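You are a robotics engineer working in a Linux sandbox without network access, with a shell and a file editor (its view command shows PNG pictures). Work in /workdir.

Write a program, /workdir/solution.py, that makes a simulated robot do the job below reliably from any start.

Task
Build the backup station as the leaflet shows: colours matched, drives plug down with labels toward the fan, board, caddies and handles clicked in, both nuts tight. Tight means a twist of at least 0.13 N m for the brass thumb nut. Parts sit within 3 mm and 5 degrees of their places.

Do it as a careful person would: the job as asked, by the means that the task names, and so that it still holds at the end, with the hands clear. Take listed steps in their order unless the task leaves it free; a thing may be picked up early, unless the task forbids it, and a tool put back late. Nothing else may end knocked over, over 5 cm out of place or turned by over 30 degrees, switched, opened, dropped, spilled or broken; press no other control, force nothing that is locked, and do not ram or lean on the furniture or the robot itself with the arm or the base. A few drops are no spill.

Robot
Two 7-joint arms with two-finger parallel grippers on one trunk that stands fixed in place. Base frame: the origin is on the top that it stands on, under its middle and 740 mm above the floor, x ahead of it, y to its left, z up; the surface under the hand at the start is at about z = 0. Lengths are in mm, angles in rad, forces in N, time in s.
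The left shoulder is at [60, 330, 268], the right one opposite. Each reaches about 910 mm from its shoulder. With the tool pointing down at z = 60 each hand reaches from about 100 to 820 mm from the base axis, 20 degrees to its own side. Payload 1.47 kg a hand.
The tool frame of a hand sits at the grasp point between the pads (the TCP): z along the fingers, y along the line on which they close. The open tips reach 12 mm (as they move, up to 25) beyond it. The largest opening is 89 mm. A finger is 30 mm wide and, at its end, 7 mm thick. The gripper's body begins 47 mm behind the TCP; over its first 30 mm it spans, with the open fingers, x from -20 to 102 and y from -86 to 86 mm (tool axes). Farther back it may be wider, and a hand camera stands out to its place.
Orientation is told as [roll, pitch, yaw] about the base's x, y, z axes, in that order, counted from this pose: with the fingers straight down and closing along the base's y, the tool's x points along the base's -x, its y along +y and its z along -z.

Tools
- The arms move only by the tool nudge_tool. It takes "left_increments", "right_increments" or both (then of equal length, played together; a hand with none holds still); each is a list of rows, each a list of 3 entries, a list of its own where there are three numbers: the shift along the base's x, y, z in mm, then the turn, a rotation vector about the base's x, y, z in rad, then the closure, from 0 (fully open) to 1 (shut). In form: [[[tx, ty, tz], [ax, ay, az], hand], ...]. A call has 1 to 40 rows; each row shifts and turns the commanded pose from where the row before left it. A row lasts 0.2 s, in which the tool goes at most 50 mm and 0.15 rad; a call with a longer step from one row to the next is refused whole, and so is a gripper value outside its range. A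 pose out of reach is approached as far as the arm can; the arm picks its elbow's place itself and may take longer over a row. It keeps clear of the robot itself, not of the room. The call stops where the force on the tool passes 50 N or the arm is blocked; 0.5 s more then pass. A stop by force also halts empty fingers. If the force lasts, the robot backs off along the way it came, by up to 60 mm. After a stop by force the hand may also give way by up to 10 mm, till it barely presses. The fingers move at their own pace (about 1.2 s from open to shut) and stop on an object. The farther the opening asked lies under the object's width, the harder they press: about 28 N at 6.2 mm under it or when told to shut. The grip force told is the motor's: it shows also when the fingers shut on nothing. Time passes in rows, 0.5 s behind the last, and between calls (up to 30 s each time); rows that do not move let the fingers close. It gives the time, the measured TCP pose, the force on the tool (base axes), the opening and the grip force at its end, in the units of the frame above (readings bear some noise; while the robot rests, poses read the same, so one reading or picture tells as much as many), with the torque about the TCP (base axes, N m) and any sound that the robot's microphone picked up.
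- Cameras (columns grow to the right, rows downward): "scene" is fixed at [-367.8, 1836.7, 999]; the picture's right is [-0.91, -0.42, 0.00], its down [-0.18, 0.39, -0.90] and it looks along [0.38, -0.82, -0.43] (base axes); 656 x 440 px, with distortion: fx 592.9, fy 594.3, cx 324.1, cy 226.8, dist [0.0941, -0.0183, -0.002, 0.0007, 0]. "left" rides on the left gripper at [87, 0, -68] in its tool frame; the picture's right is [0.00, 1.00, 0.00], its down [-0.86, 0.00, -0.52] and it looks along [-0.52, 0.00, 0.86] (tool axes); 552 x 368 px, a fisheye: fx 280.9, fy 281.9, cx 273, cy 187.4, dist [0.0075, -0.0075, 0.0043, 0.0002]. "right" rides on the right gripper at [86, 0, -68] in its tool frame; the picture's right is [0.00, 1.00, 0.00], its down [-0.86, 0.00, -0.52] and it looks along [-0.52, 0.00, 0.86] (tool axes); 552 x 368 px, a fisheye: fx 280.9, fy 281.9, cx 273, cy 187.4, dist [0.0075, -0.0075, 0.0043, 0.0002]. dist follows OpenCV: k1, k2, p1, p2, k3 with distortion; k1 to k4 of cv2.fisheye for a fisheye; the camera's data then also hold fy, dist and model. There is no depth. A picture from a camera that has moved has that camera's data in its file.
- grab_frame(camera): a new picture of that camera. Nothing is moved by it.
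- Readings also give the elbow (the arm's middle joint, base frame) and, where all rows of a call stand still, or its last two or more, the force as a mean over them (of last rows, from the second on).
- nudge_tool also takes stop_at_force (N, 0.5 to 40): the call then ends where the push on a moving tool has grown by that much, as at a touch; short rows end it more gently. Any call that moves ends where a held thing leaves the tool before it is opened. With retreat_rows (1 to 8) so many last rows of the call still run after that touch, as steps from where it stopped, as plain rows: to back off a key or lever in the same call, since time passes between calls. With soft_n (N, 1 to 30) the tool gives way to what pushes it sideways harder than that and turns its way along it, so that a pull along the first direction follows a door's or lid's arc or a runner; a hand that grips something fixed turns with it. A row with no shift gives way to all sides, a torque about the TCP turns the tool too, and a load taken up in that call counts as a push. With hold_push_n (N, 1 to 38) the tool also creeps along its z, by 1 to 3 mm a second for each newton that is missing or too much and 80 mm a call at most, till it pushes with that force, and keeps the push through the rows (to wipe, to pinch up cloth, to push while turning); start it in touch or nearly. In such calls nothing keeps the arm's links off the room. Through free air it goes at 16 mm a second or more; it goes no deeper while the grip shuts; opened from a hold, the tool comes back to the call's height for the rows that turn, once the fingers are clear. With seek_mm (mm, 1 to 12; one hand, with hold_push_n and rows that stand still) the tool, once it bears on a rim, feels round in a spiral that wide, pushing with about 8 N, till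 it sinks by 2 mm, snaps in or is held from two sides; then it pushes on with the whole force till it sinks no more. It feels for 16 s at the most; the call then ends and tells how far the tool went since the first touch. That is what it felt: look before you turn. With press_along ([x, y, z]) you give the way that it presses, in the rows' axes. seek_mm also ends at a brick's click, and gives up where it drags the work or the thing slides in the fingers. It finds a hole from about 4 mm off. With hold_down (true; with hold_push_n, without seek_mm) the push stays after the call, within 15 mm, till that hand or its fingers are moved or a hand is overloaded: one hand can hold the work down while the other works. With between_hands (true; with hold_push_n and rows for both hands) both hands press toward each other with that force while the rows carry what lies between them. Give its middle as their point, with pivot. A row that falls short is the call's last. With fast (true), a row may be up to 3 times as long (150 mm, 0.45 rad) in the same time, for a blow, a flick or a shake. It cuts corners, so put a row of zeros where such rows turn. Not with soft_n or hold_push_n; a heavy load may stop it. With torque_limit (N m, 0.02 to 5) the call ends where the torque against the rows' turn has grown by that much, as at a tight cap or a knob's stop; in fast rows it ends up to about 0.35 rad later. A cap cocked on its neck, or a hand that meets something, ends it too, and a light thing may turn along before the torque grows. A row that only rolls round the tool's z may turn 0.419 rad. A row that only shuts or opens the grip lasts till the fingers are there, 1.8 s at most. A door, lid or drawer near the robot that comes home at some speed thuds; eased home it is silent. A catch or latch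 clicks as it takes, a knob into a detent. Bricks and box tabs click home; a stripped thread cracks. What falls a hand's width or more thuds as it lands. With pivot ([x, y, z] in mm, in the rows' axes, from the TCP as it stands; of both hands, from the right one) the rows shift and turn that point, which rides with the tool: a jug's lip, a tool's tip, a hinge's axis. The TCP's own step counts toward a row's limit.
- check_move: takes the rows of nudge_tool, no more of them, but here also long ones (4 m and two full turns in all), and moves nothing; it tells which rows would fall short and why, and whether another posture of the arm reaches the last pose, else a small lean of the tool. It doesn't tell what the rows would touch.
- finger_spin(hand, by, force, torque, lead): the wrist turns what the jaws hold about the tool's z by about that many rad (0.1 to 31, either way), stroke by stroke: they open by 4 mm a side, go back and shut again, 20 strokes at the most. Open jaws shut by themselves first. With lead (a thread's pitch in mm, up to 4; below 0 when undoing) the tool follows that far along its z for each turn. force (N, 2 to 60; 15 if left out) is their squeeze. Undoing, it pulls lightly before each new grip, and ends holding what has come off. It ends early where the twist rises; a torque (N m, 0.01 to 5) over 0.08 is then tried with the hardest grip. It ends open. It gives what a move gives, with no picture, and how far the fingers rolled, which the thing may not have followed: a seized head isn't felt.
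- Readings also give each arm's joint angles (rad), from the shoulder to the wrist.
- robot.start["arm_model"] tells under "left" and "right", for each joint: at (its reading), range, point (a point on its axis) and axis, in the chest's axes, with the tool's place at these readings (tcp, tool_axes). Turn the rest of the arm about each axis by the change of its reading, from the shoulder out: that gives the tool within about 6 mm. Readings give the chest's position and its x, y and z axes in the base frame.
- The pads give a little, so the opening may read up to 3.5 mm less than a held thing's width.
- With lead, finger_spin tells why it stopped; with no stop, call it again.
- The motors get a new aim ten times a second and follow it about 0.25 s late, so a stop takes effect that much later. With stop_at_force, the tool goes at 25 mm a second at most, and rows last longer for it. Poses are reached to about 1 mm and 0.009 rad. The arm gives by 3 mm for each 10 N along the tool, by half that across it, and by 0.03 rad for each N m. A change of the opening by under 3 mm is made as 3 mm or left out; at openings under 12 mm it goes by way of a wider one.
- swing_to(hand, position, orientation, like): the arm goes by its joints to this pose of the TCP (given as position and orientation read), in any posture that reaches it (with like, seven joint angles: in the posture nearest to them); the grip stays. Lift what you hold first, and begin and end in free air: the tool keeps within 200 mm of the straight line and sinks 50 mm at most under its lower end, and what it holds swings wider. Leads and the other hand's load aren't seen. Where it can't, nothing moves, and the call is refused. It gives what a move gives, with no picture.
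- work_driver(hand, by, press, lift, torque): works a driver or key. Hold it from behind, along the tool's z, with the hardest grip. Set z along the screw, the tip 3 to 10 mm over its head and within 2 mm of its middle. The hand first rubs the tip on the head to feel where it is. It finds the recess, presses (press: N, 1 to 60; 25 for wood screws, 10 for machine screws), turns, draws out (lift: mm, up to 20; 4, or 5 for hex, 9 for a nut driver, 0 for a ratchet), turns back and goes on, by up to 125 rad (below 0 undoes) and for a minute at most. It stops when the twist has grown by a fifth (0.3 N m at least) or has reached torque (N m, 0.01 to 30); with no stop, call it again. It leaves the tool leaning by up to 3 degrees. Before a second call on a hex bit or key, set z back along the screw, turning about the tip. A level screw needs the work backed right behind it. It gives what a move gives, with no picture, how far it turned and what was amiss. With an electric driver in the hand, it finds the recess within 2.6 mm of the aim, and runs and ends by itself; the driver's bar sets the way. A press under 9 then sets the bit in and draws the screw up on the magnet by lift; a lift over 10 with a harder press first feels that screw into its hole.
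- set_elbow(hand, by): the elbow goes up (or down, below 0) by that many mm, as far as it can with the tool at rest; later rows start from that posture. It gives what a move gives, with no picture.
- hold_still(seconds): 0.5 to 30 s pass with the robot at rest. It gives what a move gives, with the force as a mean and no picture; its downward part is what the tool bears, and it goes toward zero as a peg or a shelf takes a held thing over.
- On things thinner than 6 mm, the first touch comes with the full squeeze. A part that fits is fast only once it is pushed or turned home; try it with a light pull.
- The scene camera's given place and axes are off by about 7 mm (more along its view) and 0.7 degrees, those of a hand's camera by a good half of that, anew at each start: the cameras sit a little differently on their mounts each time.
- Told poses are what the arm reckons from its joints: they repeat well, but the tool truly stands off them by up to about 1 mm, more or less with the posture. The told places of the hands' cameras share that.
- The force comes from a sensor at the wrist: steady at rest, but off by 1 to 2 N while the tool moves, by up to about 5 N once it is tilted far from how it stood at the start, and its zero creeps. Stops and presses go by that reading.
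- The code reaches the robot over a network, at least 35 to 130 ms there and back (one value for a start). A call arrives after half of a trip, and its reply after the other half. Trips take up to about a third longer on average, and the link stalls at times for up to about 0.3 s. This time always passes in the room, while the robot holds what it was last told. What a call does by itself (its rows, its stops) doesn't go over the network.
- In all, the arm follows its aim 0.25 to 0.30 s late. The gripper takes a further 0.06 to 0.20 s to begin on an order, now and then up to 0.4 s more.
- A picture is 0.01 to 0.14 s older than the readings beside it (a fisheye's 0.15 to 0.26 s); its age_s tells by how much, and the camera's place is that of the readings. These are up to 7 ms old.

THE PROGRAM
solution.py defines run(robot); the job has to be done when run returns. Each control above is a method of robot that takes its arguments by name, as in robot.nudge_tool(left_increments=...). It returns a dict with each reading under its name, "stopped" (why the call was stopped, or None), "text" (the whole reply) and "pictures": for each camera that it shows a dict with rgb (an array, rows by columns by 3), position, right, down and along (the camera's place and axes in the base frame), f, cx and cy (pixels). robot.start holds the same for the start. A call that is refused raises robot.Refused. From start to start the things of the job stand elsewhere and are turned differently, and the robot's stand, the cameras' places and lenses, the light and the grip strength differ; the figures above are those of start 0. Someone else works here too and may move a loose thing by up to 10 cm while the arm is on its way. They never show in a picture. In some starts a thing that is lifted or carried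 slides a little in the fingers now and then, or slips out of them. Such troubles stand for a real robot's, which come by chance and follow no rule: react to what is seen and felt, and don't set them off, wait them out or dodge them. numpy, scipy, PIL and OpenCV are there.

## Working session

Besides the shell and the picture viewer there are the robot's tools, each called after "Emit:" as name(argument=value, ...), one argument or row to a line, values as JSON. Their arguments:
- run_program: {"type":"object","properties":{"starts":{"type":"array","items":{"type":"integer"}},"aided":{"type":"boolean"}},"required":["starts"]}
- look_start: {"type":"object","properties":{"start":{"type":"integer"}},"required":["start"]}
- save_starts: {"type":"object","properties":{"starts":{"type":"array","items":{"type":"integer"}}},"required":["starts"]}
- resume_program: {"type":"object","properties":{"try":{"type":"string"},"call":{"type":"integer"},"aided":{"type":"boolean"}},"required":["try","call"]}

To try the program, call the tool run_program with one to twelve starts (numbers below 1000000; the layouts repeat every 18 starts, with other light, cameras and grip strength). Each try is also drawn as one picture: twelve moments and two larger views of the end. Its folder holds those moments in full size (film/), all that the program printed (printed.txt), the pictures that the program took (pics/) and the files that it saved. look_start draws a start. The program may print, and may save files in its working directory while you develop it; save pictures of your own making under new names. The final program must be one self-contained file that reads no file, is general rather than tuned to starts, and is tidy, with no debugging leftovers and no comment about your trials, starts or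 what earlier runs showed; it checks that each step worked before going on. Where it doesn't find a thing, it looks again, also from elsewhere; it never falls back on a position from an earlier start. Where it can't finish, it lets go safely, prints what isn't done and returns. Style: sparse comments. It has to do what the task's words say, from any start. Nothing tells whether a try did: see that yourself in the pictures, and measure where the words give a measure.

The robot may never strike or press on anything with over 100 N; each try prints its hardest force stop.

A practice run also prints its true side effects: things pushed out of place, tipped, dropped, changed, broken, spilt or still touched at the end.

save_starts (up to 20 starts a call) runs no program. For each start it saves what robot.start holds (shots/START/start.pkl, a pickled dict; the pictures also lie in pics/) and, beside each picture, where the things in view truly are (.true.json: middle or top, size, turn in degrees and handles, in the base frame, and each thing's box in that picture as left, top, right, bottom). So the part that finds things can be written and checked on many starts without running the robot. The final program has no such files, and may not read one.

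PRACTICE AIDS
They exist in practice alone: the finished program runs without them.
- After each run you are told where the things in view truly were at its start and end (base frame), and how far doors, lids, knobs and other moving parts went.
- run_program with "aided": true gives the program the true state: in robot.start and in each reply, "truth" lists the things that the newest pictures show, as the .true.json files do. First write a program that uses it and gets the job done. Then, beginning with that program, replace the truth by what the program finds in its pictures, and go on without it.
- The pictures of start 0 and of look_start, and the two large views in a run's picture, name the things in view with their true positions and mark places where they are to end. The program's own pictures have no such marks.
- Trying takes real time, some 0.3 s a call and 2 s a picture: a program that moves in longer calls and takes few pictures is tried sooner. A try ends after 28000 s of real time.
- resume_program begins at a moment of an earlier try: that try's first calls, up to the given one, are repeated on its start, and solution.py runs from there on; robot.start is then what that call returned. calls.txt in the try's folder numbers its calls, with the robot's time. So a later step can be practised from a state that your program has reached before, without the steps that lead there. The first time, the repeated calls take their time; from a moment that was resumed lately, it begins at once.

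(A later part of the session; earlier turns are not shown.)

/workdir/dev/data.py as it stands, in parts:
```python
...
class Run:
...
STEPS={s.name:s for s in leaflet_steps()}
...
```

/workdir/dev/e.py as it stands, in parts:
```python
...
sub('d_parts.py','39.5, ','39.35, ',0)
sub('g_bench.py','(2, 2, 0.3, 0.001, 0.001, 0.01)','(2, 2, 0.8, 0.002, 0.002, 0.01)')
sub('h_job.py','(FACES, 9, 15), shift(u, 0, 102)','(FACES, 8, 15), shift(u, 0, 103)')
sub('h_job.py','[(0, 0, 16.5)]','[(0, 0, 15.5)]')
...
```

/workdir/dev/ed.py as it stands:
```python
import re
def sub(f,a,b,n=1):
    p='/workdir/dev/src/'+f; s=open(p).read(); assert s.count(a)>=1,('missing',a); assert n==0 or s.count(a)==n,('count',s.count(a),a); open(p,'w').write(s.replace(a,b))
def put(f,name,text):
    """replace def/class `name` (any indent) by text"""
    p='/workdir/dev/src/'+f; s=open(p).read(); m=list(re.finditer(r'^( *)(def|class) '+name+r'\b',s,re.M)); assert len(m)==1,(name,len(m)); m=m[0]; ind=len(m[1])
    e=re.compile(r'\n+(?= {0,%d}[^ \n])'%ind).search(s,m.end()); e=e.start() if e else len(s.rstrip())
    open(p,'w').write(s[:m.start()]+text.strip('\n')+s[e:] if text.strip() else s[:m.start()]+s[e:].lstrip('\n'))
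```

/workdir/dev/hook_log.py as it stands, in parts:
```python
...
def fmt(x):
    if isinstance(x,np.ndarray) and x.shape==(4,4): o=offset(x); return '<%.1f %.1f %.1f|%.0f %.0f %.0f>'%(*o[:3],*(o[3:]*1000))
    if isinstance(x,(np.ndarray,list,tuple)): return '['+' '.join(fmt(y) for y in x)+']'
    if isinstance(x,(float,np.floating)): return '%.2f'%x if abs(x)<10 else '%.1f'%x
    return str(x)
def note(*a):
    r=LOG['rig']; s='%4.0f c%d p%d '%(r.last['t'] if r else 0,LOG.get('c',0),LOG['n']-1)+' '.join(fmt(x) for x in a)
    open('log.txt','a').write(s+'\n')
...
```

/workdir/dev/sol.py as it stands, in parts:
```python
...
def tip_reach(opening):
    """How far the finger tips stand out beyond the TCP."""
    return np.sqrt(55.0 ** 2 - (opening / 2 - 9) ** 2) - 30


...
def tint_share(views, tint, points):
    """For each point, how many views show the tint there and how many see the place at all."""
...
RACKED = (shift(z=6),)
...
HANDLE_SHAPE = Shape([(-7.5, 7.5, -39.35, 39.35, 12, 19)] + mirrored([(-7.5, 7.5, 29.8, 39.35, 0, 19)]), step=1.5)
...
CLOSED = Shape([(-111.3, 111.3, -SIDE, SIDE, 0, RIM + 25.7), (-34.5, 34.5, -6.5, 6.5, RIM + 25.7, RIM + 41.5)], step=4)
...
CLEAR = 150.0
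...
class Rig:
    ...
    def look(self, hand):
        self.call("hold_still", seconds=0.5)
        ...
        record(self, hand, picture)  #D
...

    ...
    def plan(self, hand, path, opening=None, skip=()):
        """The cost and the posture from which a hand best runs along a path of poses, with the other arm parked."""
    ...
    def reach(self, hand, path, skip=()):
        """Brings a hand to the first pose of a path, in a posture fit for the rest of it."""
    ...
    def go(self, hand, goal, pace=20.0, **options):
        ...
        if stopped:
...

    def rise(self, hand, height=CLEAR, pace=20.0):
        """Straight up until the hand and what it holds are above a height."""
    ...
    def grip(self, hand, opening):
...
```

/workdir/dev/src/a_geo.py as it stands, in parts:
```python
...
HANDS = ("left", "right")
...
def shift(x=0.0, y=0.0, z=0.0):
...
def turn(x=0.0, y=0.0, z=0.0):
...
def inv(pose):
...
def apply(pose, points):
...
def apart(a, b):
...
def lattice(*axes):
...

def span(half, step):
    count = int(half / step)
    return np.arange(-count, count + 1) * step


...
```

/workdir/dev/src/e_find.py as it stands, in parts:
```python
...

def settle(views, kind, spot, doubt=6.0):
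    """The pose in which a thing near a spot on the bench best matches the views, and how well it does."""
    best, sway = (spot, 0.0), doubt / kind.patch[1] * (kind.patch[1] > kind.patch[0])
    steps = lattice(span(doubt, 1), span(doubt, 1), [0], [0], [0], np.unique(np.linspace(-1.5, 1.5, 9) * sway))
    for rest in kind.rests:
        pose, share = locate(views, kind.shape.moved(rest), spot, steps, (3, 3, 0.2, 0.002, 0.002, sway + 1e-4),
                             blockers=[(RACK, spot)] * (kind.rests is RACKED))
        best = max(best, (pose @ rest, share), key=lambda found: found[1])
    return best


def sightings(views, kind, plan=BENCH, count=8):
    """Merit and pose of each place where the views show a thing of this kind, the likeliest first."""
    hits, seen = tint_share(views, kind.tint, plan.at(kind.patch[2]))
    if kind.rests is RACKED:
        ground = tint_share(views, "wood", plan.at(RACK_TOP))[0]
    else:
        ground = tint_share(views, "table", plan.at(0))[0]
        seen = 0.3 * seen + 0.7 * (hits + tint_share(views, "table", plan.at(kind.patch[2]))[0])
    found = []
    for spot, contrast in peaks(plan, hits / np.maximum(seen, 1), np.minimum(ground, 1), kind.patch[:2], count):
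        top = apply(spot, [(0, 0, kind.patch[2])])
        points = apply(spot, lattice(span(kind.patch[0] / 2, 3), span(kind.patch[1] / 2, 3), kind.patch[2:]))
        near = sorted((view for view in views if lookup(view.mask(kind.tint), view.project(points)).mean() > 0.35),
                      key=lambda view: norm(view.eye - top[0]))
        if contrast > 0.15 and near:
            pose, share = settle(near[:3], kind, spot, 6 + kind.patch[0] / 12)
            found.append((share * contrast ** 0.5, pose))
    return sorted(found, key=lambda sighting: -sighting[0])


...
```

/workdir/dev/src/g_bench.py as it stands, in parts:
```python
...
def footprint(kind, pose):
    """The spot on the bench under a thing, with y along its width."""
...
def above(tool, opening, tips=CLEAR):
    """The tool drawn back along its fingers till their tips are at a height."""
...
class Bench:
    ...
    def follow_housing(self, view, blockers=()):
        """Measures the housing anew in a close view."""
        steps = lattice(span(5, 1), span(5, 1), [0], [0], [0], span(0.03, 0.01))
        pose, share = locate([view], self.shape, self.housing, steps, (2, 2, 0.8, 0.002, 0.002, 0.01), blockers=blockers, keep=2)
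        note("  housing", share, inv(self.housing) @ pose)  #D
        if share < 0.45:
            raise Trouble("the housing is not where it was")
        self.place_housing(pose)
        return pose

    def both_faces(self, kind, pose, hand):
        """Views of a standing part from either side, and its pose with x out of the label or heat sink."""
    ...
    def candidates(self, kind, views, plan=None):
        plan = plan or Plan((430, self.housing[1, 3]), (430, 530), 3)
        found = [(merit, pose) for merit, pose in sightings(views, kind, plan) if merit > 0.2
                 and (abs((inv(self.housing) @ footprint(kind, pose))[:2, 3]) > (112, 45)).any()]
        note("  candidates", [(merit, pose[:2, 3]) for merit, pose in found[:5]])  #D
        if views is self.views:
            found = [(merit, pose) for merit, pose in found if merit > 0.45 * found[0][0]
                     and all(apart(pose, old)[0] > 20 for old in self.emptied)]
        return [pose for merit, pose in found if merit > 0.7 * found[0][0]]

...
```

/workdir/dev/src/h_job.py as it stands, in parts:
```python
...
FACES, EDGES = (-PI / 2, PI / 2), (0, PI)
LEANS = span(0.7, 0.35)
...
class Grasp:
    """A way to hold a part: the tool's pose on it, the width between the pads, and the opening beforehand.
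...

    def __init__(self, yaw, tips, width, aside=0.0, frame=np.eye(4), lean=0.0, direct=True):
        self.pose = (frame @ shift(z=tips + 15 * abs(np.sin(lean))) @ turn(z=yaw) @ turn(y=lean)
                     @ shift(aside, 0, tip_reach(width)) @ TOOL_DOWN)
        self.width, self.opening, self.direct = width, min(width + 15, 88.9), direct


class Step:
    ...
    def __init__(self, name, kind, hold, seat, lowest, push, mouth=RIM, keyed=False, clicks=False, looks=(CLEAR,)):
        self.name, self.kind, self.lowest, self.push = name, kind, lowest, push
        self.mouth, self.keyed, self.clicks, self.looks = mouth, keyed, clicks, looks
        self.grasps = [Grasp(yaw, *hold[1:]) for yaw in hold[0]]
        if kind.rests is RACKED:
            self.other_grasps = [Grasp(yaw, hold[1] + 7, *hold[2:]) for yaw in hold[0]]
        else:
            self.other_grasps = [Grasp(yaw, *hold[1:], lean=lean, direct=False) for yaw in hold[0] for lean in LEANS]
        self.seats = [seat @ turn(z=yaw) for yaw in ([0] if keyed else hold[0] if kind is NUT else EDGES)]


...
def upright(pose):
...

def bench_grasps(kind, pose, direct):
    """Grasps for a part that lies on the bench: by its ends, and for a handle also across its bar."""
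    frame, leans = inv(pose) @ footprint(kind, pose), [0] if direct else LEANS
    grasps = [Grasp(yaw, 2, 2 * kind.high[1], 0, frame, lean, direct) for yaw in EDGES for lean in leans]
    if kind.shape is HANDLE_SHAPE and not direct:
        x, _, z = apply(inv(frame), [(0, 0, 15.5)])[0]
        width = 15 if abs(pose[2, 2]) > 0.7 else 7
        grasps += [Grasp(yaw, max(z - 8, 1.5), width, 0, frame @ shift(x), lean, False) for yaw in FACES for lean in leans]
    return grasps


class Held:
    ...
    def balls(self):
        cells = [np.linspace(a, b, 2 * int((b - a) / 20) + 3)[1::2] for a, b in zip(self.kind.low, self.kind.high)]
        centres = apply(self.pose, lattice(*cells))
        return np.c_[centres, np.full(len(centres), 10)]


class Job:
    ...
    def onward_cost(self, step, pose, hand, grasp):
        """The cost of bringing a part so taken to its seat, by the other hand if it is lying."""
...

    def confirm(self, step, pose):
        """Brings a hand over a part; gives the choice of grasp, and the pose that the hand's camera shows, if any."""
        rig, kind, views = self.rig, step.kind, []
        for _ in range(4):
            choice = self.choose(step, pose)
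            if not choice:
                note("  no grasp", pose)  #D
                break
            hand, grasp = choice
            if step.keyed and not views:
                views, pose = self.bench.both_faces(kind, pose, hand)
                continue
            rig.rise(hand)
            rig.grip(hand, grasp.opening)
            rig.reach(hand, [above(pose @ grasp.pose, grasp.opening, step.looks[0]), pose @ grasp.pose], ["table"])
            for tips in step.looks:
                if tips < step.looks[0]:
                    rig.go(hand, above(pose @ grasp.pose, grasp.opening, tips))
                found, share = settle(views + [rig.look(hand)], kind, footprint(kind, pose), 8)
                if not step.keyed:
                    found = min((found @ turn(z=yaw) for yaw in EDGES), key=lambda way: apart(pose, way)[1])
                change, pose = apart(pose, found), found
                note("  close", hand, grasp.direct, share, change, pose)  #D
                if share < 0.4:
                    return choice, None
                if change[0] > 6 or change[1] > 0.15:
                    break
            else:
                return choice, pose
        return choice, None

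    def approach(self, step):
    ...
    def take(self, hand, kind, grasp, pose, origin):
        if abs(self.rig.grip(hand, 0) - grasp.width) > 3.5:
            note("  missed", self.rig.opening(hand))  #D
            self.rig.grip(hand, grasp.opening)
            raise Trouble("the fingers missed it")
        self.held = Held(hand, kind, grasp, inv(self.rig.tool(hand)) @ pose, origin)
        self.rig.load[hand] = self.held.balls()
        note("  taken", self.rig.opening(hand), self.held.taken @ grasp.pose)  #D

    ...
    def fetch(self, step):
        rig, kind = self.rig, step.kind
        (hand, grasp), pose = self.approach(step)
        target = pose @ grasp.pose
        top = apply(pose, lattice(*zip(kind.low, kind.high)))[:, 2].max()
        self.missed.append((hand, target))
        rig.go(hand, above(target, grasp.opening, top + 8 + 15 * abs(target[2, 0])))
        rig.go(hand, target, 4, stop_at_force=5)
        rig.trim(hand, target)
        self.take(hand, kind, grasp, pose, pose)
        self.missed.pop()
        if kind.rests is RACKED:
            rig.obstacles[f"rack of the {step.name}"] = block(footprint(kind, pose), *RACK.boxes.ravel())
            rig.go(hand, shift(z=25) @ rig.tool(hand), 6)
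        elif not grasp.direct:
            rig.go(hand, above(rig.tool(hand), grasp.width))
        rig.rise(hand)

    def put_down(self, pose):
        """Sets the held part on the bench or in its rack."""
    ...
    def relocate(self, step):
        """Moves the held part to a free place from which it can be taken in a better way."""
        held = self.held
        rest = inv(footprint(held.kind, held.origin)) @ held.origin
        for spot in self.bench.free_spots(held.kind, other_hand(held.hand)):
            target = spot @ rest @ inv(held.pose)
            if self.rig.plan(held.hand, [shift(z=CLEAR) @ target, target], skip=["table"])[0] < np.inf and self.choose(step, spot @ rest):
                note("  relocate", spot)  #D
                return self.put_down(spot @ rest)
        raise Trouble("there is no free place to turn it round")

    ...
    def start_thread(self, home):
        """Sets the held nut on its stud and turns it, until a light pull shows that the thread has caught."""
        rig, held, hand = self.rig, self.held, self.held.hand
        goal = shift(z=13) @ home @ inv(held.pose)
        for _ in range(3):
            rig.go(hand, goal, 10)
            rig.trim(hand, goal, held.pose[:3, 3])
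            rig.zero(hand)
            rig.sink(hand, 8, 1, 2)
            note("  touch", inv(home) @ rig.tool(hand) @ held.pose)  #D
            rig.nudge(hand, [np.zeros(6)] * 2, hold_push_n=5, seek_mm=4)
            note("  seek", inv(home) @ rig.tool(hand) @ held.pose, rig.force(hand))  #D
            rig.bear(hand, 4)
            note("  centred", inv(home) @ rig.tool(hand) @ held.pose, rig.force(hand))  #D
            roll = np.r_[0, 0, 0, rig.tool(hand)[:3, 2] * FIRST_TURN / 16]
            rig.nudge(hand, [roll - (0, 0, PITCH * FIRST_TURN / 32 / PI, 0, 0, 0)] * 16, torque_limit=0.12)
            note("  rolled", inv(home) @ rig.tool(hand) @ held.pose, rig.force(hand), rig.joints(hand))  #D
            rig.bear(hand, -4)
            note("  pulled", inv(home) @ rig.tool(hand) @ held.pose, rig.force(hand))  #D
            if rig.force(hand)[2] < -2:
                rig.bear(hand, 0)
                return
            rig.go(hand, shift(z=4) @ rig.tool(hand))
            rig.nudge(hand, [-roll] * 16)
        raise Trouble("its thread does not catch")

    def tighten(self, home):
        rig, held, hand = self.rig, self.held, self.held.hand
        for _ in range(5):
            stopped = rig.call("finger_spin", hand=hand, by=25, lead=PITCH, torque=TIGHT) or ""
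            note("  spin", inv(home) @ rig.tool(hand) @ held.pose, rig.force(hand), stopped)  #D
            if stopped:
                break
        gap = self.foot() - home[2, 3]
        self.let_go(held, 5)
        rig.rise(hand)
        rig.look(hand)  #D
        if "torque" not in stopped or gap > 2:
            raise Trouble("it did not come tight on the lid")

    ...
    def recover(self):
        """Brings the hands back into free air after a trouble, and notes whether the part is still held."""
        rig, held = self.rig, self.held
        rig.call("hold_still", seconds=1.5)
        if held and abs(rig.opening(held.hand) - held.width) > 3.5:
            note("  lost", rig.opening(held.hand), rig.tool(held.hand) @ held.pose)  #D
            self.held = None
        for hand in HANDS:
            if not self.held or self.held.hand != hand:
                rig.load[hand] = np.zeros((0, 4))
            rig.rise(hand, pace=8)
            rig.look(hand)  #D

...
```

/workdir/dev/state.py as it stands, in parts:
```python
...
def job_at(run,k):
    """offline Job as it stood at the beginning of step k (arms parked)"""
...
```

View /tmp/a.png

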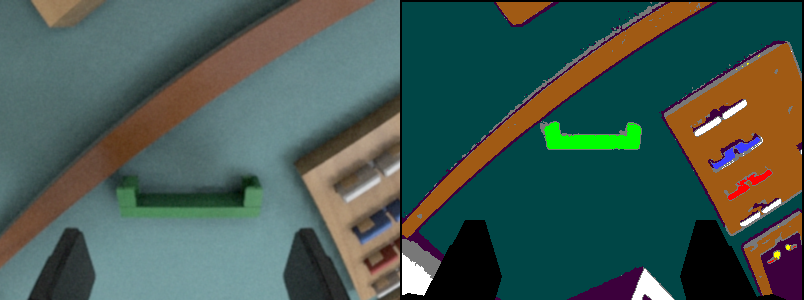

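```bash
cd /workdir/dev; cat > /tmp/e1.py <<'EOF'
from ed import *
sub('e_find.py','def settle(views, kind, spot, doubt=6.0):','def settle(views, kind, spot, doubt=6.0, rests=None):')
sub('e_find.py','    for rest in kind.rests:\n        pose, share = locate','    for rest in rests or kind.rests:\n        pose, share = locate')
sub('e_find.py','''def sightings(''','''def examine(views, kind, pose):
    """A thing's pose, and whether it is there: all views tell how it lies, the last one where exactly."""
    rests = kind.rests
    if len(views) > 1:
        pose = settle(views, kind, footprint(kind, pose), 8)[0]
        rests = [max(rests, key=lambda rest: rest[2, :3] @ (inv(footprint(kind, pose)) @ pose)[2, :3])]
    pose, share = settle(views[-1:], kind, footprint(kind, pose), 8, rests)
    hits, seen = tint_share(views[-1:], kind.tint, apply(pose, np.vstack([cells(*box.T, 6) for box in kind.shape.boxes])))
    note("  close", views[-1].hand, "-", share, hits.sum() / max(seen.sum(), 1), pose)  #D
    return pose, share > (0.28 if hits.sum() > 0.95 * seen.sum() else 0.42)


def crowding(views, tool, opening):
    """The share of the fingers' way down that no view shows to be free."""
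    sides = np.outer((-1, 1), opening / 2 + np.array([1, 5, 9])).ravel()
    points = apply(tool, lattice(span(17, 3.4), sides, tip_reach(opening) - np.array([0, 10, 20])))
    hits, seen = tint_share(views, "table", points)
    return np.mean(np.logical_and(hits < 0.3, seen > 0.5))


def sightings(''')
sub('a_geo.py','''def span(''','''def cells(low, high, size):
    """The middles of the cells that a box falls into."""
    return lattice(*[np.linspace(a, b, 2 * int((b - a) / size) + 3)[1::2] for a, b in zip(low, high)])


def span(''')
sub('h_job.py','''        cells = [np.linspace(a, b, 2 * int((b - a) / 20) + 3)[1::2] for a, b in zip(self.kind.low, self.kind.high)]
        centres = apply(self.pose, lattice(*cells))
''','''        centres = apply(self.pose, cells(self.kind.low, self.kind.high, 20))
''')
put('h_job.py','choose','''
    def choose(self, step, pose, views=()):
        """The easiest hand and grasp for a part, if there is any."""
        ranked = []
        for grasp in step.grasps + step.other_grasps if upright(pose) else bench_grasps(step.kind, pose):
            tool = pose @ grasp.pose
            cost = grasp.cost + 6 * (1 + tool[2, 2]) + 12 * (not grasp.direct)
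            cost += sum(4 + 4 * (apart(tool, old)[0] < 5) for old in self.missed if abs(tool[:3, 1] @ old[:3, 1]) > 0.95)
            if step.kind.high[2] < 30:
                cost += 150 * crowding(views, tool, grasp.opening)
            ranked.append((cost, grasp))
        least, choice = np.inf, None
        for (base, grasp), hand in itertools.product(sorted(ranked, key=lambda option: option[0]), HANDS):
            if base + 1 > least:
                break
            hover = above(pose @ grasp.pose, grasp.opening, step.looks[0])
            cost = base + self.rig.plan(hand, [hover, pose @ grasp.pose], grasp.opening, ["table"])[0]
            cost += np.minimum(apart(hover, above(self.rig.tool(hand), grasp.opening, step.looks[0])), (100, 1)) @ (0.003, 0.3)
            if cost < least and grasp.direct:
                cost += self.onward_cost(step, pose, hand, grasp)
            if cost < least:
                least, choice = cost, (hand, grasp)
        note("  choice", least, choice and (choice[0], choice[1].direct, choice[1].cost))  #D
        return choice
''')
put('h_job.py','confirm','''
    def confirm(self, step, pose):
        """Brings a hand over a part; gives the choice of grasp, and the pose that the hand's camera shows, if any."""
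        rig, kind, views = self.rig, step.kind, []
        for _ in range(5):
            choice, informed = self.choose(step, pose, views), bool(views)
            if not choice:
                break
            hand, grasp = choice
            if not views and (step.keyed or len(kind.rests) > 1 and upright(pose)):
                views, pose = self.bench.both_faces(kind, pose, hand)
                continue
            rig.rise(hand)
            rig.grip(hand, grasp.opening)
            rig.reach(hand, [above(pose @ grasp.pose, grasp.opening, step.looks[0]), pose @ grasp.pose], ["table"])
            for tips in step.looks:
                if tips < step.looks[0]:
                    rig.go(hand, above(pose @ grasp.pose, grasp.opening, tips))
                views.append(rig.look(hand))
                found, there = examine(views, kind, pose)
                if not there:
                    return choice, None
                found = min((found @ turn(z=yaw) for yaw in EDGES), key=lambda way: apart(pose, way)[1])
                change, pose = apart(pose, found), found
                crowded = kind.high[2] < 30 and crowding(views, pose @ grasp.pose, grasp.opening) > 0.015
                if change[0] > 6 or change[1] > 0.15 or crowded and not informed:
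                    break
            else:
                return choice, pose
        return choice, None
''')
put('h_job.py','bench_grasps','''
def bench_grasps(kind, pose):
    """Grasps for a part that lies on the bench: by its ends, and for a handle also across its bar."""
    frame = inv(pose) @ footprint(kind, pose)
    grasps = [Grasp(yaw, 2, 2 * kind.high[1], aside, frame, cost=abs(aside) / 5) for yaw in EDGES for aside in (0, -10, 10)]
    grasps += [Grasp(yaw, 2, 2 * kind.high[1], 0, frame, lean, False) for yaw in EDGES for lean in LEANS]
    if kind.shape is HANDLE_SHAPE:
        x, _, z = apply(inv(frame), [(0, 0, 15.5)])[0]
        width = 15 if abs(pose[2, 2]) > 0.7 else 7
        grasps += [Grasp(yaw, max(z - 8, 1.5), width, 0, frame @ shift(x), lean, False) for yaw in FACES for lean in LEANS]
    return grasps
''')
sub('h_job.py','lean=0.0, direct=True):','lean=0.0, direct=True, cost=0.0):')
sub('h_job.py','self.width, self.opening, self.direct = width, min(width + 15, 88.9), direct','self.width, self.opening, self.direct, self.cost = width, min(width + 15, 88.9), direct, cost')
sub('h_job.py','Grasp(yaw, hold[1] + 7, *hold[2:])','Grasp(yaw, hold[1] + 7, *hold[2:], cost=4)')
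sub('h_job.py','''            if self.rig.plan(held.hand, [shift(z=CLEAR) @ target, target], skip=["table"])[0] < np.inf and self.choose(step, spot @ rest):
                note("  relocate", spot)  #D
                return self.put_down(spot @ rest)
''','''            if self.rig.plan(held.hand, [shift(z=CLEAR) @ target, target], skip=["table"])[0] < np.inf:
                choice = self.choose(step, spot @ rest)
                if choice and choice[1].direct:
                    note("  relocate", spot)  #D
                    return self.put_down(spot @ rest)
''')
sub('h_job.py','self.missed.append((hand, target))','self.missed.append(target)')
sub('h_job.py','''        self.missed.pop()
''','''        self.missed = []
''')
sub('g_bench.py','if share < 0.45:','if share < (0.28 if self.shape is CLOSED else 0.42):')
sub('g_bench.py','(430, 530), 3)','(430, 530 if kind.rests is RACKED else 650), 3)')
sub('h_job.py','''        for _ in range(3):
            try:''','''        for _ in range(5):
            try:''')
sub('h_job.py','''        note("  taken",''','''        note("  taken", self.rig.last["t"],''')
sub('h_job.py','''note("  lost",''','''note("  lost", rig.last["t"],''')
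EOF
./py /tmp/e1.py; ./mk hook_log.py hook_a.py; cat > /tmp/t.py <<'EOF'
from state import *
import time
j=job_at('019_start57',12); s=STEPS['green handle']; R=Run('019_start57')
c=j.bench.candidates(s.kind,j.bench.views); t=time.time(); j.choose(s,c[0]); print(time.time()-t); p,th=examine([R[96]],s.kind,c[0]); h,g=j.choose(s,p,[R[96]]); print(fmt(g.pose),time.time()-t)
print([round(crowding([R[96]],p@g.pose,g.opening),3) for g in bench_grasps(s.kind,p)])
j=job_at('019_start58',11); s=STEPS['blue handle']; R=Run('019_start58'); c=j.bench.candidates(s.kind,j.bench.views)
for ks in ((71,74,70),(71,98,73)): print(examine([R[k] for k in ks],s.kind,c[0])[1])
h,g=j.choose(s,c[0],[R[74]])
j=job_at('019_start65',16); s=STEPS['nut at the fan end']; R=Run('019_start65'); c=j.bench.candidates(s.kind,j.bench.views); p,th=examine([R[104],R[105]],s.kind,c[0]);t=time.time(); j.choose(s,p,[R[104]]);print(time.time()-t,[round(crowding([R[104]],p@g.pose,g.opening),3) for g in s.grasps])
EOF
./py /tmp/t.py | sed 's/np.float64//g'
```

```text
  candidates [[0.55 [461.1 560.4]]]
  choice 1.03 [left True 0.00]
0.1310720443725586
  close left - 0.54 1.00 <460.2 559.2 7.5|-824 1409 824>
  choice 4.55 [left True 2.00]
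<-10.4 -0.0 19.5|-0 1571 0> 0.5538859367370605
[(0.106), (0.237), (0.01), (0.106), (0.01), (0.237), (0.192), (0.157), (0.106), (0.025), (0.005), (0.005), (0.025), (0.106), (0.157), (0.192), (0.076), (0.045), (0.0), (0.045), (0.071), (0.071), (0.045), (0.0), (0.045), (0.076)]
  candidates [[0.48 [359.8 277.6]] [0.21 [289.6 -499.2]]]
  close right - 0.72 1.00 <358.7 277.5 -0.0|-0 -0 1765>
True
  close left - 0.68 0.91 <362.9 277.7 -0.0|-0 0 1753>
True
  choice 0.74 [left True 0.00]
  candidates [[0.77 [327.3 -607.9]] [0.57 [319.5 -169.0]] [0.32 [111.1 -87.8]] [0.29 [144.4 -32.3]] [0.22 [527.3 -705.8]]]
  close right - 0.87 0.79 <325.5 -608.2 -0.0|0 -0 0>
  choice 0.97 [right True 0.00]
2.6090891361236572 [(0.0), (0.0), (0.0), (0.0), (0.0), (0.0), (0.0), (0.0)]
```

```bash
cd /workdir/dev; cat > /tmp/e1.py <<'EOF'
from ed import *
sub('e_find.py','footprint(kind, pose), 8, rests)','footprint(kind, pose), 2 if len(views) > 1 else 8, rests)')
EOF
./py /tmp/e1.py; ./mk hook_log.py hook_a.py
```

```text
(no output)
```

Emit:
run_program(
  starts=[75,76,77,78,80,82,84,85,86,87],
)

```text
start 75: the program ran to its end; ended at 1252 s after 806 calls; force stops 0; side effects: none; picture: runs/020_start75/film.png
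truly, at the start (base frame, mm): backup station housing middle [426.0, 80.0, 68.0], turned -74.0 degrees; backup drive middle [418.0, 429.0, 56.0], turned -88.0 degrees; backup drive middle [419.0, 391.0, 56.0], turned 92.0 degrees; backup drive middle [420.0, 353.0, 56.0], turned 92.0 degrees; backup drive middle [421.0, 315.0, 56.0], turned -88.0 degrees; case fan middle [423.0, 271.0, 46.0], turned -88.0 degrees; dust filter middle [501.0, -325.0, 55.0], turned -68.0 degrees; station lid middle [210.0, -4.0, 21.0], turned -134.0 degrees; red caddy middle [438.0, -168.0, 52.0], turned -68.0 degrees; red caddy handle middle [525.0, 229.0, 8.0], turned -171.0 degrees; yellow caddy middle [472.0, -252.0, 52.0], turned -68.0 degrees; yellow caddy handle middle [148.0, 218.0, 8.0], turned 127.0 degrees; green caddy middle [421.0, -127.0, 52.0], turned -68.0 degrees; green caddy handle middle [465.0, 567.0, 8.0], turned 60.0 degrees; blue caddy middle [455.0, -210.0, 52.0], turned -68.0 degrees; blue caddy handle middle [272.0, 212.0, 8.0], turned -70.0 degrees
truly, at the end (base frame, mm): backup station housing middle [426.0, 80.0, 68.0], turned -74.0 degrees; station lid middle [425.0, 80.0, 121.0], turned -74.0 degrees; brass thumb nut middle [348.0, -184.0, 5.0], turned -83.0 degrees; backup leaflet middle [667.0, 114.0, 133.0], turned -83.0 degrees; drive rack middle [420.0, 349.0, 13.0], turned -88.0 degrees; caddy rack middle [461.0, -227.0, 13.0], turned -68.0 degrees
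nut at the board end: the right arm has no free way; trying again
nut at the board end: the right arm has no free way; trying again
nut at the board end: the right arm has no free way; trying again
nut at the board end: the right arm has no free way; trying again
nut at the board end: the right arm has no free way; trying again

start 76: the program ran to its end; ended at 3418 s after 2511 calls; force stops 0; side effects: wn nut is still touched; picture: runs/020_start76/film.png
truly, at the start (base frame, mm): backup station housing middle [481.0, -20.0, 68.0], turned -103.0 degrees; backup drive middle [481.0, 312.0, 56.0], turned -94.0 degrees; backup drive middle [478.0, 274.0, 56.0], turned 86.0 degrees; backup drive middle [475.0, 236.0, 56.0], turned 86.0 degrees; backup drive middle [473.0, 198.0, 56.0], turned -94.0 degrees; case fan middle [470.0, 154.0, 46.0], turned -94.0 degrees; dust filter middle [331.0, -425.0, 55.0], turned -103.0 degrees; station lid middle [290.0, 35.0, 21.0], turned 87.0 degrees; red caddy middle [368.0, -260.0, 52.0], turned -103.0 degrees; red caddy handle middle [195.0, 230.0, 8.0], turned -172.0 degrees; yellow caddy middle [348.0, -348.0, 52.0], turned -103.0 degrees; yellow caddy handle middle [244.0, 350.0, 8.0], turned -173.0 degrees; green caddy middle [378.0, -216.0, 52.0], turned -103.0 degrees; green caddy handle middle [359.0, 219.0, 10.0], turned -95.0 degrees; blue caddy middle [358.0, -304.0, 52.0], turned -103.0 degrees; blue caddy handle middle [360.0, 276.0, 10.0], turned -79.0 degrees
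truly, at the end (base frame, mm): backup station housing middle [481.0, -20.0, 68.0], turned -103.0 degrees; station lid middle [481.0, -21.0, 121.0], turned 77.0 degrees; brass thumb nut middle [505.0, 81.0, 131.0], turned -62.0 degrees; brass thumb nut middle [506.0, 85.0, 149.0], turned -170.0 degrees; backup leaflet middle [667.0, -25.0, 133.0], turned -92.0 degrees; drive rack middle [475.0, 232.0, 13.0], turned -94.0 degrees; caddy rack middle [354.0, -322.0, 13.0], turned -103.0 degrees; white contact bridge middle [440.0, 499.0, 20.0], turned -92.0 degrees
drive in the blue caddy: it does not go in; trying again
drive in the blue caddy: it does not go in; trying again
drive in the blue caddy: it does not go in; trying again
drive in the blue caddy: it does not go in; trying again
drive in the blue caddy: it does not go in; trying again
drive in the yellow caddy: it does not go in; trying again
drive in the yellow caddy: it does not go in; trying again
drive in the yellow caddy: it does not go in; trying again
yellow handle: stopped in row 5 (left hand): the force on the tool changed by as much as was asked; the commanded pose now lies on the row's line, as far along as the tool got; trying again
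nut at the board end: it did not come tight on the lid; trying again
nut at the board end: the fingers missed it; trying again
nut at the board end: its thread does not catch; trying again
nut at the board end: its thread does not catch; trying again
nut at the board end: its thread does not catch; trying again

start 77: the program ran to its end; ended at 208 s after 172 calls; force stops 0; side effects: none; picture: runs/020_start77/film.png
truly, at the start (base frame, mm): backup station housing middle [462.0, -34.0, 68.0], turned -98.0 degrees; backup drive middle [527.0, 304.0, 56.0], turned -99.0 degrees; backup drive middle [520.0, 266.0, 56.0], turned 81.0 degrees; backup drive middle [514.0, 229.0, 56.0], turned 81.0 degrees; backup drive middle [508.0, 192.0, 56.0], turned -99.0 degrees; case fan middle [501.0, 148.0, 46.0], turned -99.0 degrees; dust filter middle [415.0, -473.0, 55.0], turned -99.0 degrees; station lid middle [284.0, -24.0, 21.0], turned 119.0 degrees; red caddy middle [440.0, -306.0, 52.0], turned -99.0 degrees; red caddy handle middle [390.0, 162.0, 8.0], turned -165.0 degrees; yellow caddy middle [426.0, -395.0, 52.0], turned -99.0 degrees; yellow caddy handle middle [220.0, 227.0, 8.0], turned 154.0 degrees; green caddy middle [446.0, -261.0, 52.0], turned -99.0 degrees; green caddy handle middle [302.0, 142.0, 8.0], turned -120.0 degrees; blue caddy middle [433.0, -350.0, 52.0], turned -99.0 degrees; blue caddy handle middle [373.0, 295.0, 8.0], turned 45.0 degrees
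truly, at the end (base frame, mm): backup station housing middle [462.0, -34.0, 68.0], turned -98.0 degrees; backup drive middle [527.0, 304.0, 56.0], turned -99.0 degrees; backup drive middle [520.0, 266.0, 56.0], turned 81.0 degrees; backup drive middle [514.0, 229.0, 56.0], turned 81.0 degrees; backup drive middle [508.0, 192.0, 56.0], turned -99.0 degrees; case fan middle [501.0, 148.0, 46.0], turned -99.0 degrees; dust filter middle [415.0, -472.0, 55.0], turned -99.0 degrees; station lid middle [284.0, -24.0, 21.0], turned 119.0 degrees; red caddy middle [440.0, -306.0, 52.0], turned -99.0 degrees; red caddy handle middle [390.0, 162.0, 8.0], turned -165.0 degrees; yellow caddy middle [426.0, -395.0, 52.0], turned -99.0 degrees; yellow caddy handle middle [220.0, 227.0, 8.0], turned 154.0 degrees; green caddy middle [446.0, -261.0, 52.0], turned -99.0 degrees; green caddy handle middle [302.0, 142.0, 8.0], turned -120.0 degrees; blue caddy middle [433.0, -350.0, 52.0], turned -99.0 degrees; blue caddy handle middle [373.0, 295.0, 8.0], turned 45.0 degrees
board: stopped in row 6 (right hand): the held thing left the tool; the commanded pose is now the measured one; trying again
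board: its faces cannot be seen; trying again
board: its faces cannot be seen; trying again
board: its faces cannot be seen; trying again
board: its faces cannot be seen; trying again

start 78: the program ran to its end; ended at 1624 s after 913 calls; force stops 0; side effects: none; picture: runs/020_start78/film.png
truly, at the start (base frame, mm): backup station housing middle [434.0, 38.0, 68.0], turned -96.0 degrees; backup drive middle [431.0, 376.0, 56.0], turned -80.0 degrees; backup drive middle [437.0, 339.0, 56.0], turned 100.0 degrees; backup drive middle [443.0, 301.0, 56.0], turned 100.0 degrees; backup drive middle [450.0, 264.0, 56.0], turned -80.0 degrees; case fan middle [457.0, 220.0, 46.0], turned -80.0 degrees; dust filter middle [483.0, -383.0, 55.0], turned -78.0 degrees; station lid middle [197.0, 15.0, 21.0], turned -79.0 degrees; red caddy middle [447.0, -218.0, 52.0], turned -78.0 degrees; red caddy handle middle [292.0, 9.0, 8.0], turned -7.0 degrees; yellow caddy middle [466.0, -306.0, 52.0], turned -78.0 degrees; yellow caddy handle middle [172.0, 350.0, 8.0], turned 164.0 degrees; green caddy middle [438.0, -174.0, 52.0], turned -78.0 degrees; green caddy handle middle [327.0, 267.0, 8.0], turned -154.0 degrees; blue caddy middle [457.0, -262.0, 52.0], turned -78.0 degrees; blue caddy handle middle [183.0, 226.0, 8.0], turned 73.0 degrees
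truly, at the end (base frame, mm): backup station housing middle [429.0, 38.0, 68.0], turned -95.0 degrees; station lid middle [429.0, 38.0, 121.0], turned -95.0 degrees; brass thumb nut middle [420.0, -65.0, 131.0], turned -172.0 degrees; brass thumb nut middle [437.0, 142.0, 131.0], turned -13.0 degrees; caddy rack middle [460.0, -280.0, 13.0], turned -78.0 degrees; backup leaflet middle [637.0, 119.0, 133.0], turned -85.0 degrees; drive rack middle [444.0, 297.0, 13.0], turned -80.0 degrees

start 80: the program ran to its end; ended at 1630 s after 882 calls; force stops 0; side effects: none; picture: runs/020_start80/film.png
truly, at the start (base frame, mm): backup station housing middle [451.0, -8.0, 68.0], turned -91.0 degrees; backup drive middle [482.0, 325.0, 56.0], turned -96.0 degrees; backup drive middle [478.0, 287.0, 56.0], turned 84.0 degrees; backup drive middle [475.0, 249.0, 56.0], turned 84.0 degrees; backup drive middle [471.0, 211.0, 56.0], turned -96.0 degrees; case fan middle [466.0, 167.0, 46.0], turned -96.0 degrees; dust filter middle [475.0, -433.0, 55.0], turned -84.0 degrees; station lid middle [324.0, -21.0, 21.0], turned -99.0 degrees; red caddy middle [457.0, -265.0, 52.0], turned -84.0 degrees; red caddy handle middle [187.0, 100.0, 8.0], turned -26.0 degrees; yellow caddy middle [467.0, -354.0, 52.0], turned -84.0 degrees; yellow caddy handle middle [332.0, 192.0, 8.0], turned 4.0 degrees; green caddy middle [452.0, -220.0, 52.0], turned -84.0 degrees; green caddy handle middle [563.0, 160.0, 8.0], turned -18.0 degrees; blue caddy middle [462.0, -310.0, 52.0], turned -84.0 degrees; blue caddy handle middle [291.0, 351.0, 8.0], turned 123.0 degrees
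truly, at the end (base frame, mm): backup station housing middle [450.0, -8.0, 68.0], turned -91.0 degrees; station lid middle [450.0, -8.0, 121.0], turned -91.0 degrees; brass thumb nut middle [448.0, -112.0, 131.0], turned -18.0 degrees; brass thumb nut middle [452.0, 96.0, 131.0], turned -26.0 degrees; backup leaflet middle [676.0, -19.0, 133.0], turned -94.0 degrees; caddy rack middle [464.0, -328.0, 13.0], turned -84.0 degrees; drive rack middle [474.0, 245.0, 13.0], turned -96.0 degrees
lid: the fingers missed it; trying again
nut at the board end: stopped in row 8 (right hand): the held thing left the tool; the commanded pose is now the measured one; trying again

start 82: the program ran to its end; ended at 1939 s after 1338 calls; force stops 0; side effects: none; picture: runs/020_start82/film.png
truly, at the start (base frame, mm): backup station housing middle [446.0, -23.0, 68.0], turned -96.0 degrees; backup drive middle [511.0, 345.0, 56.0], turned -96.0 degrees; backup drive middle [507.0, 307.0, 56.0], turned 84.0 degrees; backup drive middle [503.0, 270.0, 56.0], turned 84.0 degrees; backup drive middle [499.0, 232.0, 56.0], turned -96.0 degrees; case fan middle [494.0, 188.0, 46.0], turned -96.0 degrees; dust filter middle [408.0, -402.0, 55.0], turned -96.0 degrees; station lid middle [286.0, -54.0, 21.0], turned 75.0 degrees; red caddy middle [425.0, -233.0, 52.0], turned -96.0 degrees; red caddy handle middle [263.0, 218.0, 8.0], turned -48.0 degrees; yellow caddy middle [416.0, -323.0, 52.0], turned -96.0 degrees; yellow caddy handle middle [241.0, 341.0, 8.0], turned 177.0 degrees; green caddy middle [429.0, -189.0, 52.0], turned -96.0 degrees; green caddy handle middle [282.0, 123.0, 8.0], turned 154.0 degrees; blue caddy middle [420.0, -278.0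, 52.0], turned -96.0 degrees; blue caddy handle middle [363.0, 248.0, 8.0], turned -138.0 degrees
truly, at the end (base frame, mm): backup station housing middle [446.0, -23.0, 68.0], turned -97.0 degrees; station lid middle [445.0, -23.0, 121.0], turned 83.0 degrees; brass thumb nut middle [458.0, 80.0, 131.0], turned -173.0 degrees; brass thumb nut middle [518.0, -42.0, 5.0], turned -107.0 degrees; white contact bridge middle [467.0, 493.0, 20.0], turned -96.0 degrees; blue contact bridge middle [471.0, 533.0, 20.0], turned -96.0 degrees; locking pin middle [394.0, 501.0, 14.0], turned -96.0 degrees; red contact bridge middle [476.0, 573.0, 20.0], turned -96.0 degrees; caddy rack middle [419.0, -296.0, 13.0], turned -96.0 degrees; locking pin middle [399.0, 541.0, 14.0], turned -96.0 degrees; contact block middle [446.0, 556.0, 8.0], turned -96.0 degrees; white thermal switch middle [403.0, 581.0, 20.0], turned -96.0 degrees; white contact bridge middle [480.0, 613.0, 20.0], turned -96.0 degrees; yellow fuse middle [408.0, 621.0, 20.0], turned -96.0 degrees; drive rack middle [502.0, 266.0, 13.0], turned -96.0 degrees; backup leaflet middle [648.0, -60.0, 133.0], turned -97.0 degrees
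nut at the fan end: it was not found within reach; trying again
nut at the fan end: it was not found within reach; trying again
nut at the fan end: it was not found within reach; trying again
nut at the fan end: it was not found within reach; trying again
nut at the fan end: it was not found within reach; trying again

start 84: the program ran to its end; ended at 2954 s after 2192 calls; force stops 0; side effects: none; picture: runs/020_start84/film.png
truly, at the start (base frame, mm): backup station housing middle [429.0, 10.0, 68.0], turned -75.0 degrees; backup drive middle [357.0, 370.0, 56.0], turned -90.0 degrees; backup drive middle [357.0, 332.0, 56.0], turned 90.0 degrees; backup drive middle [357.0, 294.0, 56.0], turned 90.0 degrees; backup drive middle [357.0, 256.0, 56.0], turned -90.0 degrees; case fan middle [358.0, 212.0, 46.0], turned -90.0 degrees; dust filter middle [533.0, -350.0, 55.0], turned -84.0 degrees; station lid middle [299.0, 26.0, 21.0], turned -85.0 degrees; red caddy middle [515.0, -182.0, 52.0], turned -84.0 degrees; red caddy handle middle [126.0, 136.0, 8.0], turned -86.0 degrees; yellow caddy middle [524.0, -272.0, 52.0], turned -84.0 degrees; yellow caddy handle middle [217.0, 209.0, 8.0], turned 42.0 degrees; green caddy middle [510.0, -138.0, 52.0], turned -84.0 degrees; green caddy handle middle [194.0, 4.0, 8.0], turned 171.0 degrees; blue caddy middle [519.0, -227.0, 52.0], turned -84.0 degrees; blue caddy handle middle [114.0, 190.0, 8.0], turned 109.0 degrees
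truly, at the end (base frame, mm): backup station housing middle [425.0, 11.0, 68.0], turned -73.0 degrees; station lid middle [425.0, 10.0, 121.0], turned -73.0 degrees; brass thumb nut middle [441.0, -423.0, 8.0], turned 179.0 degrees; brass thumb nut middle [395.0, 110.0, 131.0], turned -49.0 degrees; white contact bridge middle [282.0, 651.0, 20.0], turned -79.0 degrees; yellow fuse middle [211.0, 638.0, 20.0], turned -79.0 degrees; red contact bridge middle [290.0, 612.0, 20.0], turned -79.0 degrees; white thermal switch middle [218.0, 598.0, 20.0], turned -79.0 degrees; contact block middle [266.0, 587.0, 8.0], turned -79.0 degrees; battery shell middle [229.0, 865.0, 21.0], turned -79.0 degrees; blue contact bridge middle [297.0, 572.0, 20.0], turned -79.0 degrees; locking pin middle [225.0, 559.0, 14.0], turned -79.0 degrees; caddy rack middle [521.0, -245.0, 13.0], turned -84.0 degrees; board holder middle [332.0, 884.0, 6.0], turned -79.0 degrees; battery lid middle [111.0, 843.0, 7.0], turned -77.0 degrees; white contact bridge middle [304.0, 533.0, 20.0], turned -79.0 degrees
drive in the blue caddy: it does not go in; trying again
drive in the blue caddy: it does not go in; trying again
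lid: stopped in row 3 (left hand): the force on the tool changed by as much as was asked; the commanded pose now lies on the row's line, as far along as the tool got; trying again
nut at the board end: stopped in row 5 (right hand): the held thing left the tool; the commanded pose is now the measured one; trying again
nut at the fan end: it was not found within reach; trying again
nut at the fan end: it was not found within reach; trying again
nut at the fan end: it was not found within reach; trying again
nut at the fan end: it was not found within reach; trying again
nut at the fan end: stopped in row 3 (left hand): the force on the tool changed by as much as was asked; the commanded pose now lies on the row's line, as far along as the tool got; trying again

start 85: the program ran to its end; ended at 1487 s after 813 calls; force stops 0; side effects: none; picture: runs/020_start85/film.png
truly, at the start (base frame, mm): backup station housing middle [478.0, -301.0, 68.0], turned -70.0 degrees; backup drive middle [432.0, 24.0, 56.0], turned -82.0 degrees; backup drive middle [438.0, -14.0, 56.0], turned 98.0 degrees; backup drive middle [443.0, -52.0, 56.0], turned 98.0 degrees; backup drive middle [449.0, -89.0, 56.0], turned -82.0 degrees; case fan middle [455.0, -133.0, 46.0], turned -82.0 degrees; dust filter middle [497.0, -668.0, 55.0], turned -87.0 degrees; station lid middle [303.0, -415.0, 21.0], turned -112.0 degrees; red caddy middle [487.0, -499.0, 52.0], turned -87.0 degrees; red caddy handle middle [372.0, 178.0, 8.0], turned 105.0 degrees; yellow caddy middle [492.0, -589.0, 52.0], turned -87.0 degrees; yellow caddy handle middle [269.0, 59.0, 8.0], turned -91.0 degrees; green caddy middle [485.0, -454.0, 52.0], turned -87.0 degrees; green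 caddy handle middle [289.0, -158.0, 8.0], turned 91.0 degrees; blue caddy middle [490.0, -544.0, 52.0], turned -87.0 degrees; blue caddy handle middle [313.0, 112.0, 8.0], turned -93.0 degrees
truly, at the end (base frame, mm): backup station housing middle [478.0, -301.0, 68.0], turned -70.0 degrees; station lid middle [478.0, -301.0, 121.0], turned -70.0 degrees; red caddy handle middle [460.0, -252.0, 112.0], turned -70.0 degrees; brass thumb nut middle [513.0, -399.0, 131.0], turned -45.0 degrees; brass thumb nut middle [443.0, -203.0, 131.0], turned 100.0 degrees; backup leaflet middle [669.0, -276.0, 133.0], turned -86.0 degrees; caddy rack middle [491.0, -562.0, 13.0], turned -87.0 degrees; yellow fuse middle [321.0, 350.0, 20.0], turned -87.0 degrees; white thermal switch middle [323.0, 310.0, 20.0], turned -87.0 degrees; white contact bridge middle [393.0, 354.0, 20.0], turned -87.0 degrees; red contact bridge middle [396.0, 314.0, 20.0], turned -87.0 degrees; locking pin middle [325.0, 270.0, 14.0], turned -87.0 degrees; battery lid middle [249.0, 567.0, 7.0], turned -85.0 degrees; battery shell middle [368.0, 573.0, 21.0], turned -87.0 degrees; contact block middle [369.0, 293.0, 8.0], turned -87.0 degrees; drive rack middle [444.0, -56.0, 13.0], turned -82.0 degrees

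start 86: the program ran to its end; ended at 941 s after 745 calls; force stops 0; side effects: none; picture: runs/020_start86/film.png
truly, at the start (base frame, mm): backup station housing middle [430.0, -62.0, 68.0], turned -108.0 degrees; backup drive middle [460.0, 307.0, 56.0], turned -102.0 degrees; backup drive middle [452.0, 270.0, 56.0], turned 78.0 degrees; backup drive middle [445.0, 233.0, 56.0], turned 78.0 degrees; backup drive middle [437.0, 196.0, 56.0], turned -102.0 degrees; case fan middle [428.0, 153.0, 46.0], turned -102.0 degrees; dust filter middle [362.0, -418.0, 55.0], turned -98.0 degrees; station lid middle [280.0, 2.0, 21.0], turned -98.0 degrees; red caddy middle [385.0, -251.0, 52.0], turned -98.0 degrees; red caddy handle middle [299.0, 267.0, 8.0], turned -121.0 degrees; yellow caddy middle [373.0, -340.0, 52.0], turned -98.0 degrees; yellow caddy handle middle [322.0, 335.0, 8.0], turned -112.0 degrees; green caddy middle [392.0, -206.0, 52.0], turned -98.0 degrees; green caddy handle middle [300.0, 179.0, 8.0], turned -5.0 degrees; blue caddy middle [379.0, -295.0, 52.0], turned -98.0 degrees; blue caddy handle middle [131.0, -59.0, 8.0], turned -132.0 degrees
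truly, at the end (base frame, mm): backup station housing middle [430.0, -62.0, 68.0], turned -108.0 degrees; backup drive middle [460.0, 307.0, 56.0], turned -102.0 degrees; backup drive middle [452.0, 270.0, 56.0], turned 78.0 degrees; backup drive middle [444.0, 233.0, 56.0], turned 78.0 degrees; backup drive middle [437.0, 196.0, 56.0], turned -102.0 degrees; case fan middle [412.0, -121.0, 64.0], turned -108.0 degrees; dust filter middle [404.0, -142.0, 59.0], turned -108.0 degrees; station lid middle [280.0, 2.0, 21.0], turned -98.0 degrees; red caddy middle [385.0, -251.0, 52.0], turned -98.0 degrees; red caddy handle middle [299.0, 267.0, 8.0], turned -121.0 degrees; yellow caddy middle [373.0, -340.0, 52.0], turned -98.0 degrees; yellow caddy handle middle [322.0, 335.0, 8.0], turned -112.0 degrees; green caddy middle [392.0, -206.0, 52.0], turned -98.0 degrees; green caddy handle middle [300.0, 179.0, 8.0], turned -5.0 degrees; blue caddy middle [420.0, -93.0, 56.0], turned -108.0 degrees; blue caddy handle middle [131.0, -59.0, 8.0], turned -132.0 degrees
fan: stopped in row 5 (right hand): the held thing left the tool; the commanded pose is now the measured one; trying again
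green caddy: it was not found within reach; trying again
green caddy: it was not found within reach; trying again
green caddy: it was not found within reach; trying again
green caddy: it was not found within reach; trying again
green caddy: it was not found within reach; trying again

start 87: the program ran to its end; ended at 1610 s after 907 calls; force stops 0; side effects: none; picture: runs/020_start87/film.png
truly, at the start (base frame, mm): backup station housing middle [373.0, -129.0, 68.0], turned -102.0 degrees; backup drive middle [473.0, 253.0, 56.0], turned -104.0 degrees; backup drive middle [463.0, 216.0, 56.0], turned 76.0 degrees; backup drive middle [454.0, 180.0, 56.0], turned 76.0 degrees; backup drive middle [445.0, 143.0, 56.0], turned -104.0 degrees; case fan middle [434.0, 100.0, 46.0], turned -104.0 degrees; dust filter middle [328.0, -514.0, 55.0], turned -95.0 degrees; station lid middle [206.0, -42.0, 21.0], turned -100.0 degrees; red caddy middle [343.0, -346.0, 52.0], turned -95.0 degrees; red caddy handle middle [240.0, 258.0, 8.0], turned 28.0 degrees; yellow caddy middle [335.0, -436.0, 52.0], turned -95.0 degrees; yellow caddy handle middle [311.0, 84.0, 8.0], turned 79.0 degrees; green caddy middle [348.0, -301.0, 52.0], turned -95.0 degrees; green caddy handle middle [188.0, 152.0, 8.0], turned -163.0 degrees; blue caddy middle [339.0, -391.0, 52.0], turned -95.0 degrees; blue caddy handle middle [336.0, 173.0, 8.0], turned -55.0 degrees
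truly, at the end (base frame, mm): backup station housing middle [372.0, -129.0, 68.0], turned -102.0 degrees; station lid middle [372.0, -130.0, 121.0], turned -102.0 degrees; brass thumb nut middle [350.0, -231.0, 131.0], turned 6.0 degrees; brass thumb nut middle [394.0, -28.0, 131.0], turned 9.0 degrees; caddy rack middle [337.0, -409.0, 13.0], turned -95.0 degrees; backup leaflet middle [588.0, -130.0, 133.0], turned -103.0 degrees
nut at the fan end: there is no free place to turn it round; trying again
nut at the fan end: there is no free place to turn it round; trying again
nut at the fan end: there is no free place to turn it round; trying again
nut at the fan end: there is no free place to turn it round; trying again
```

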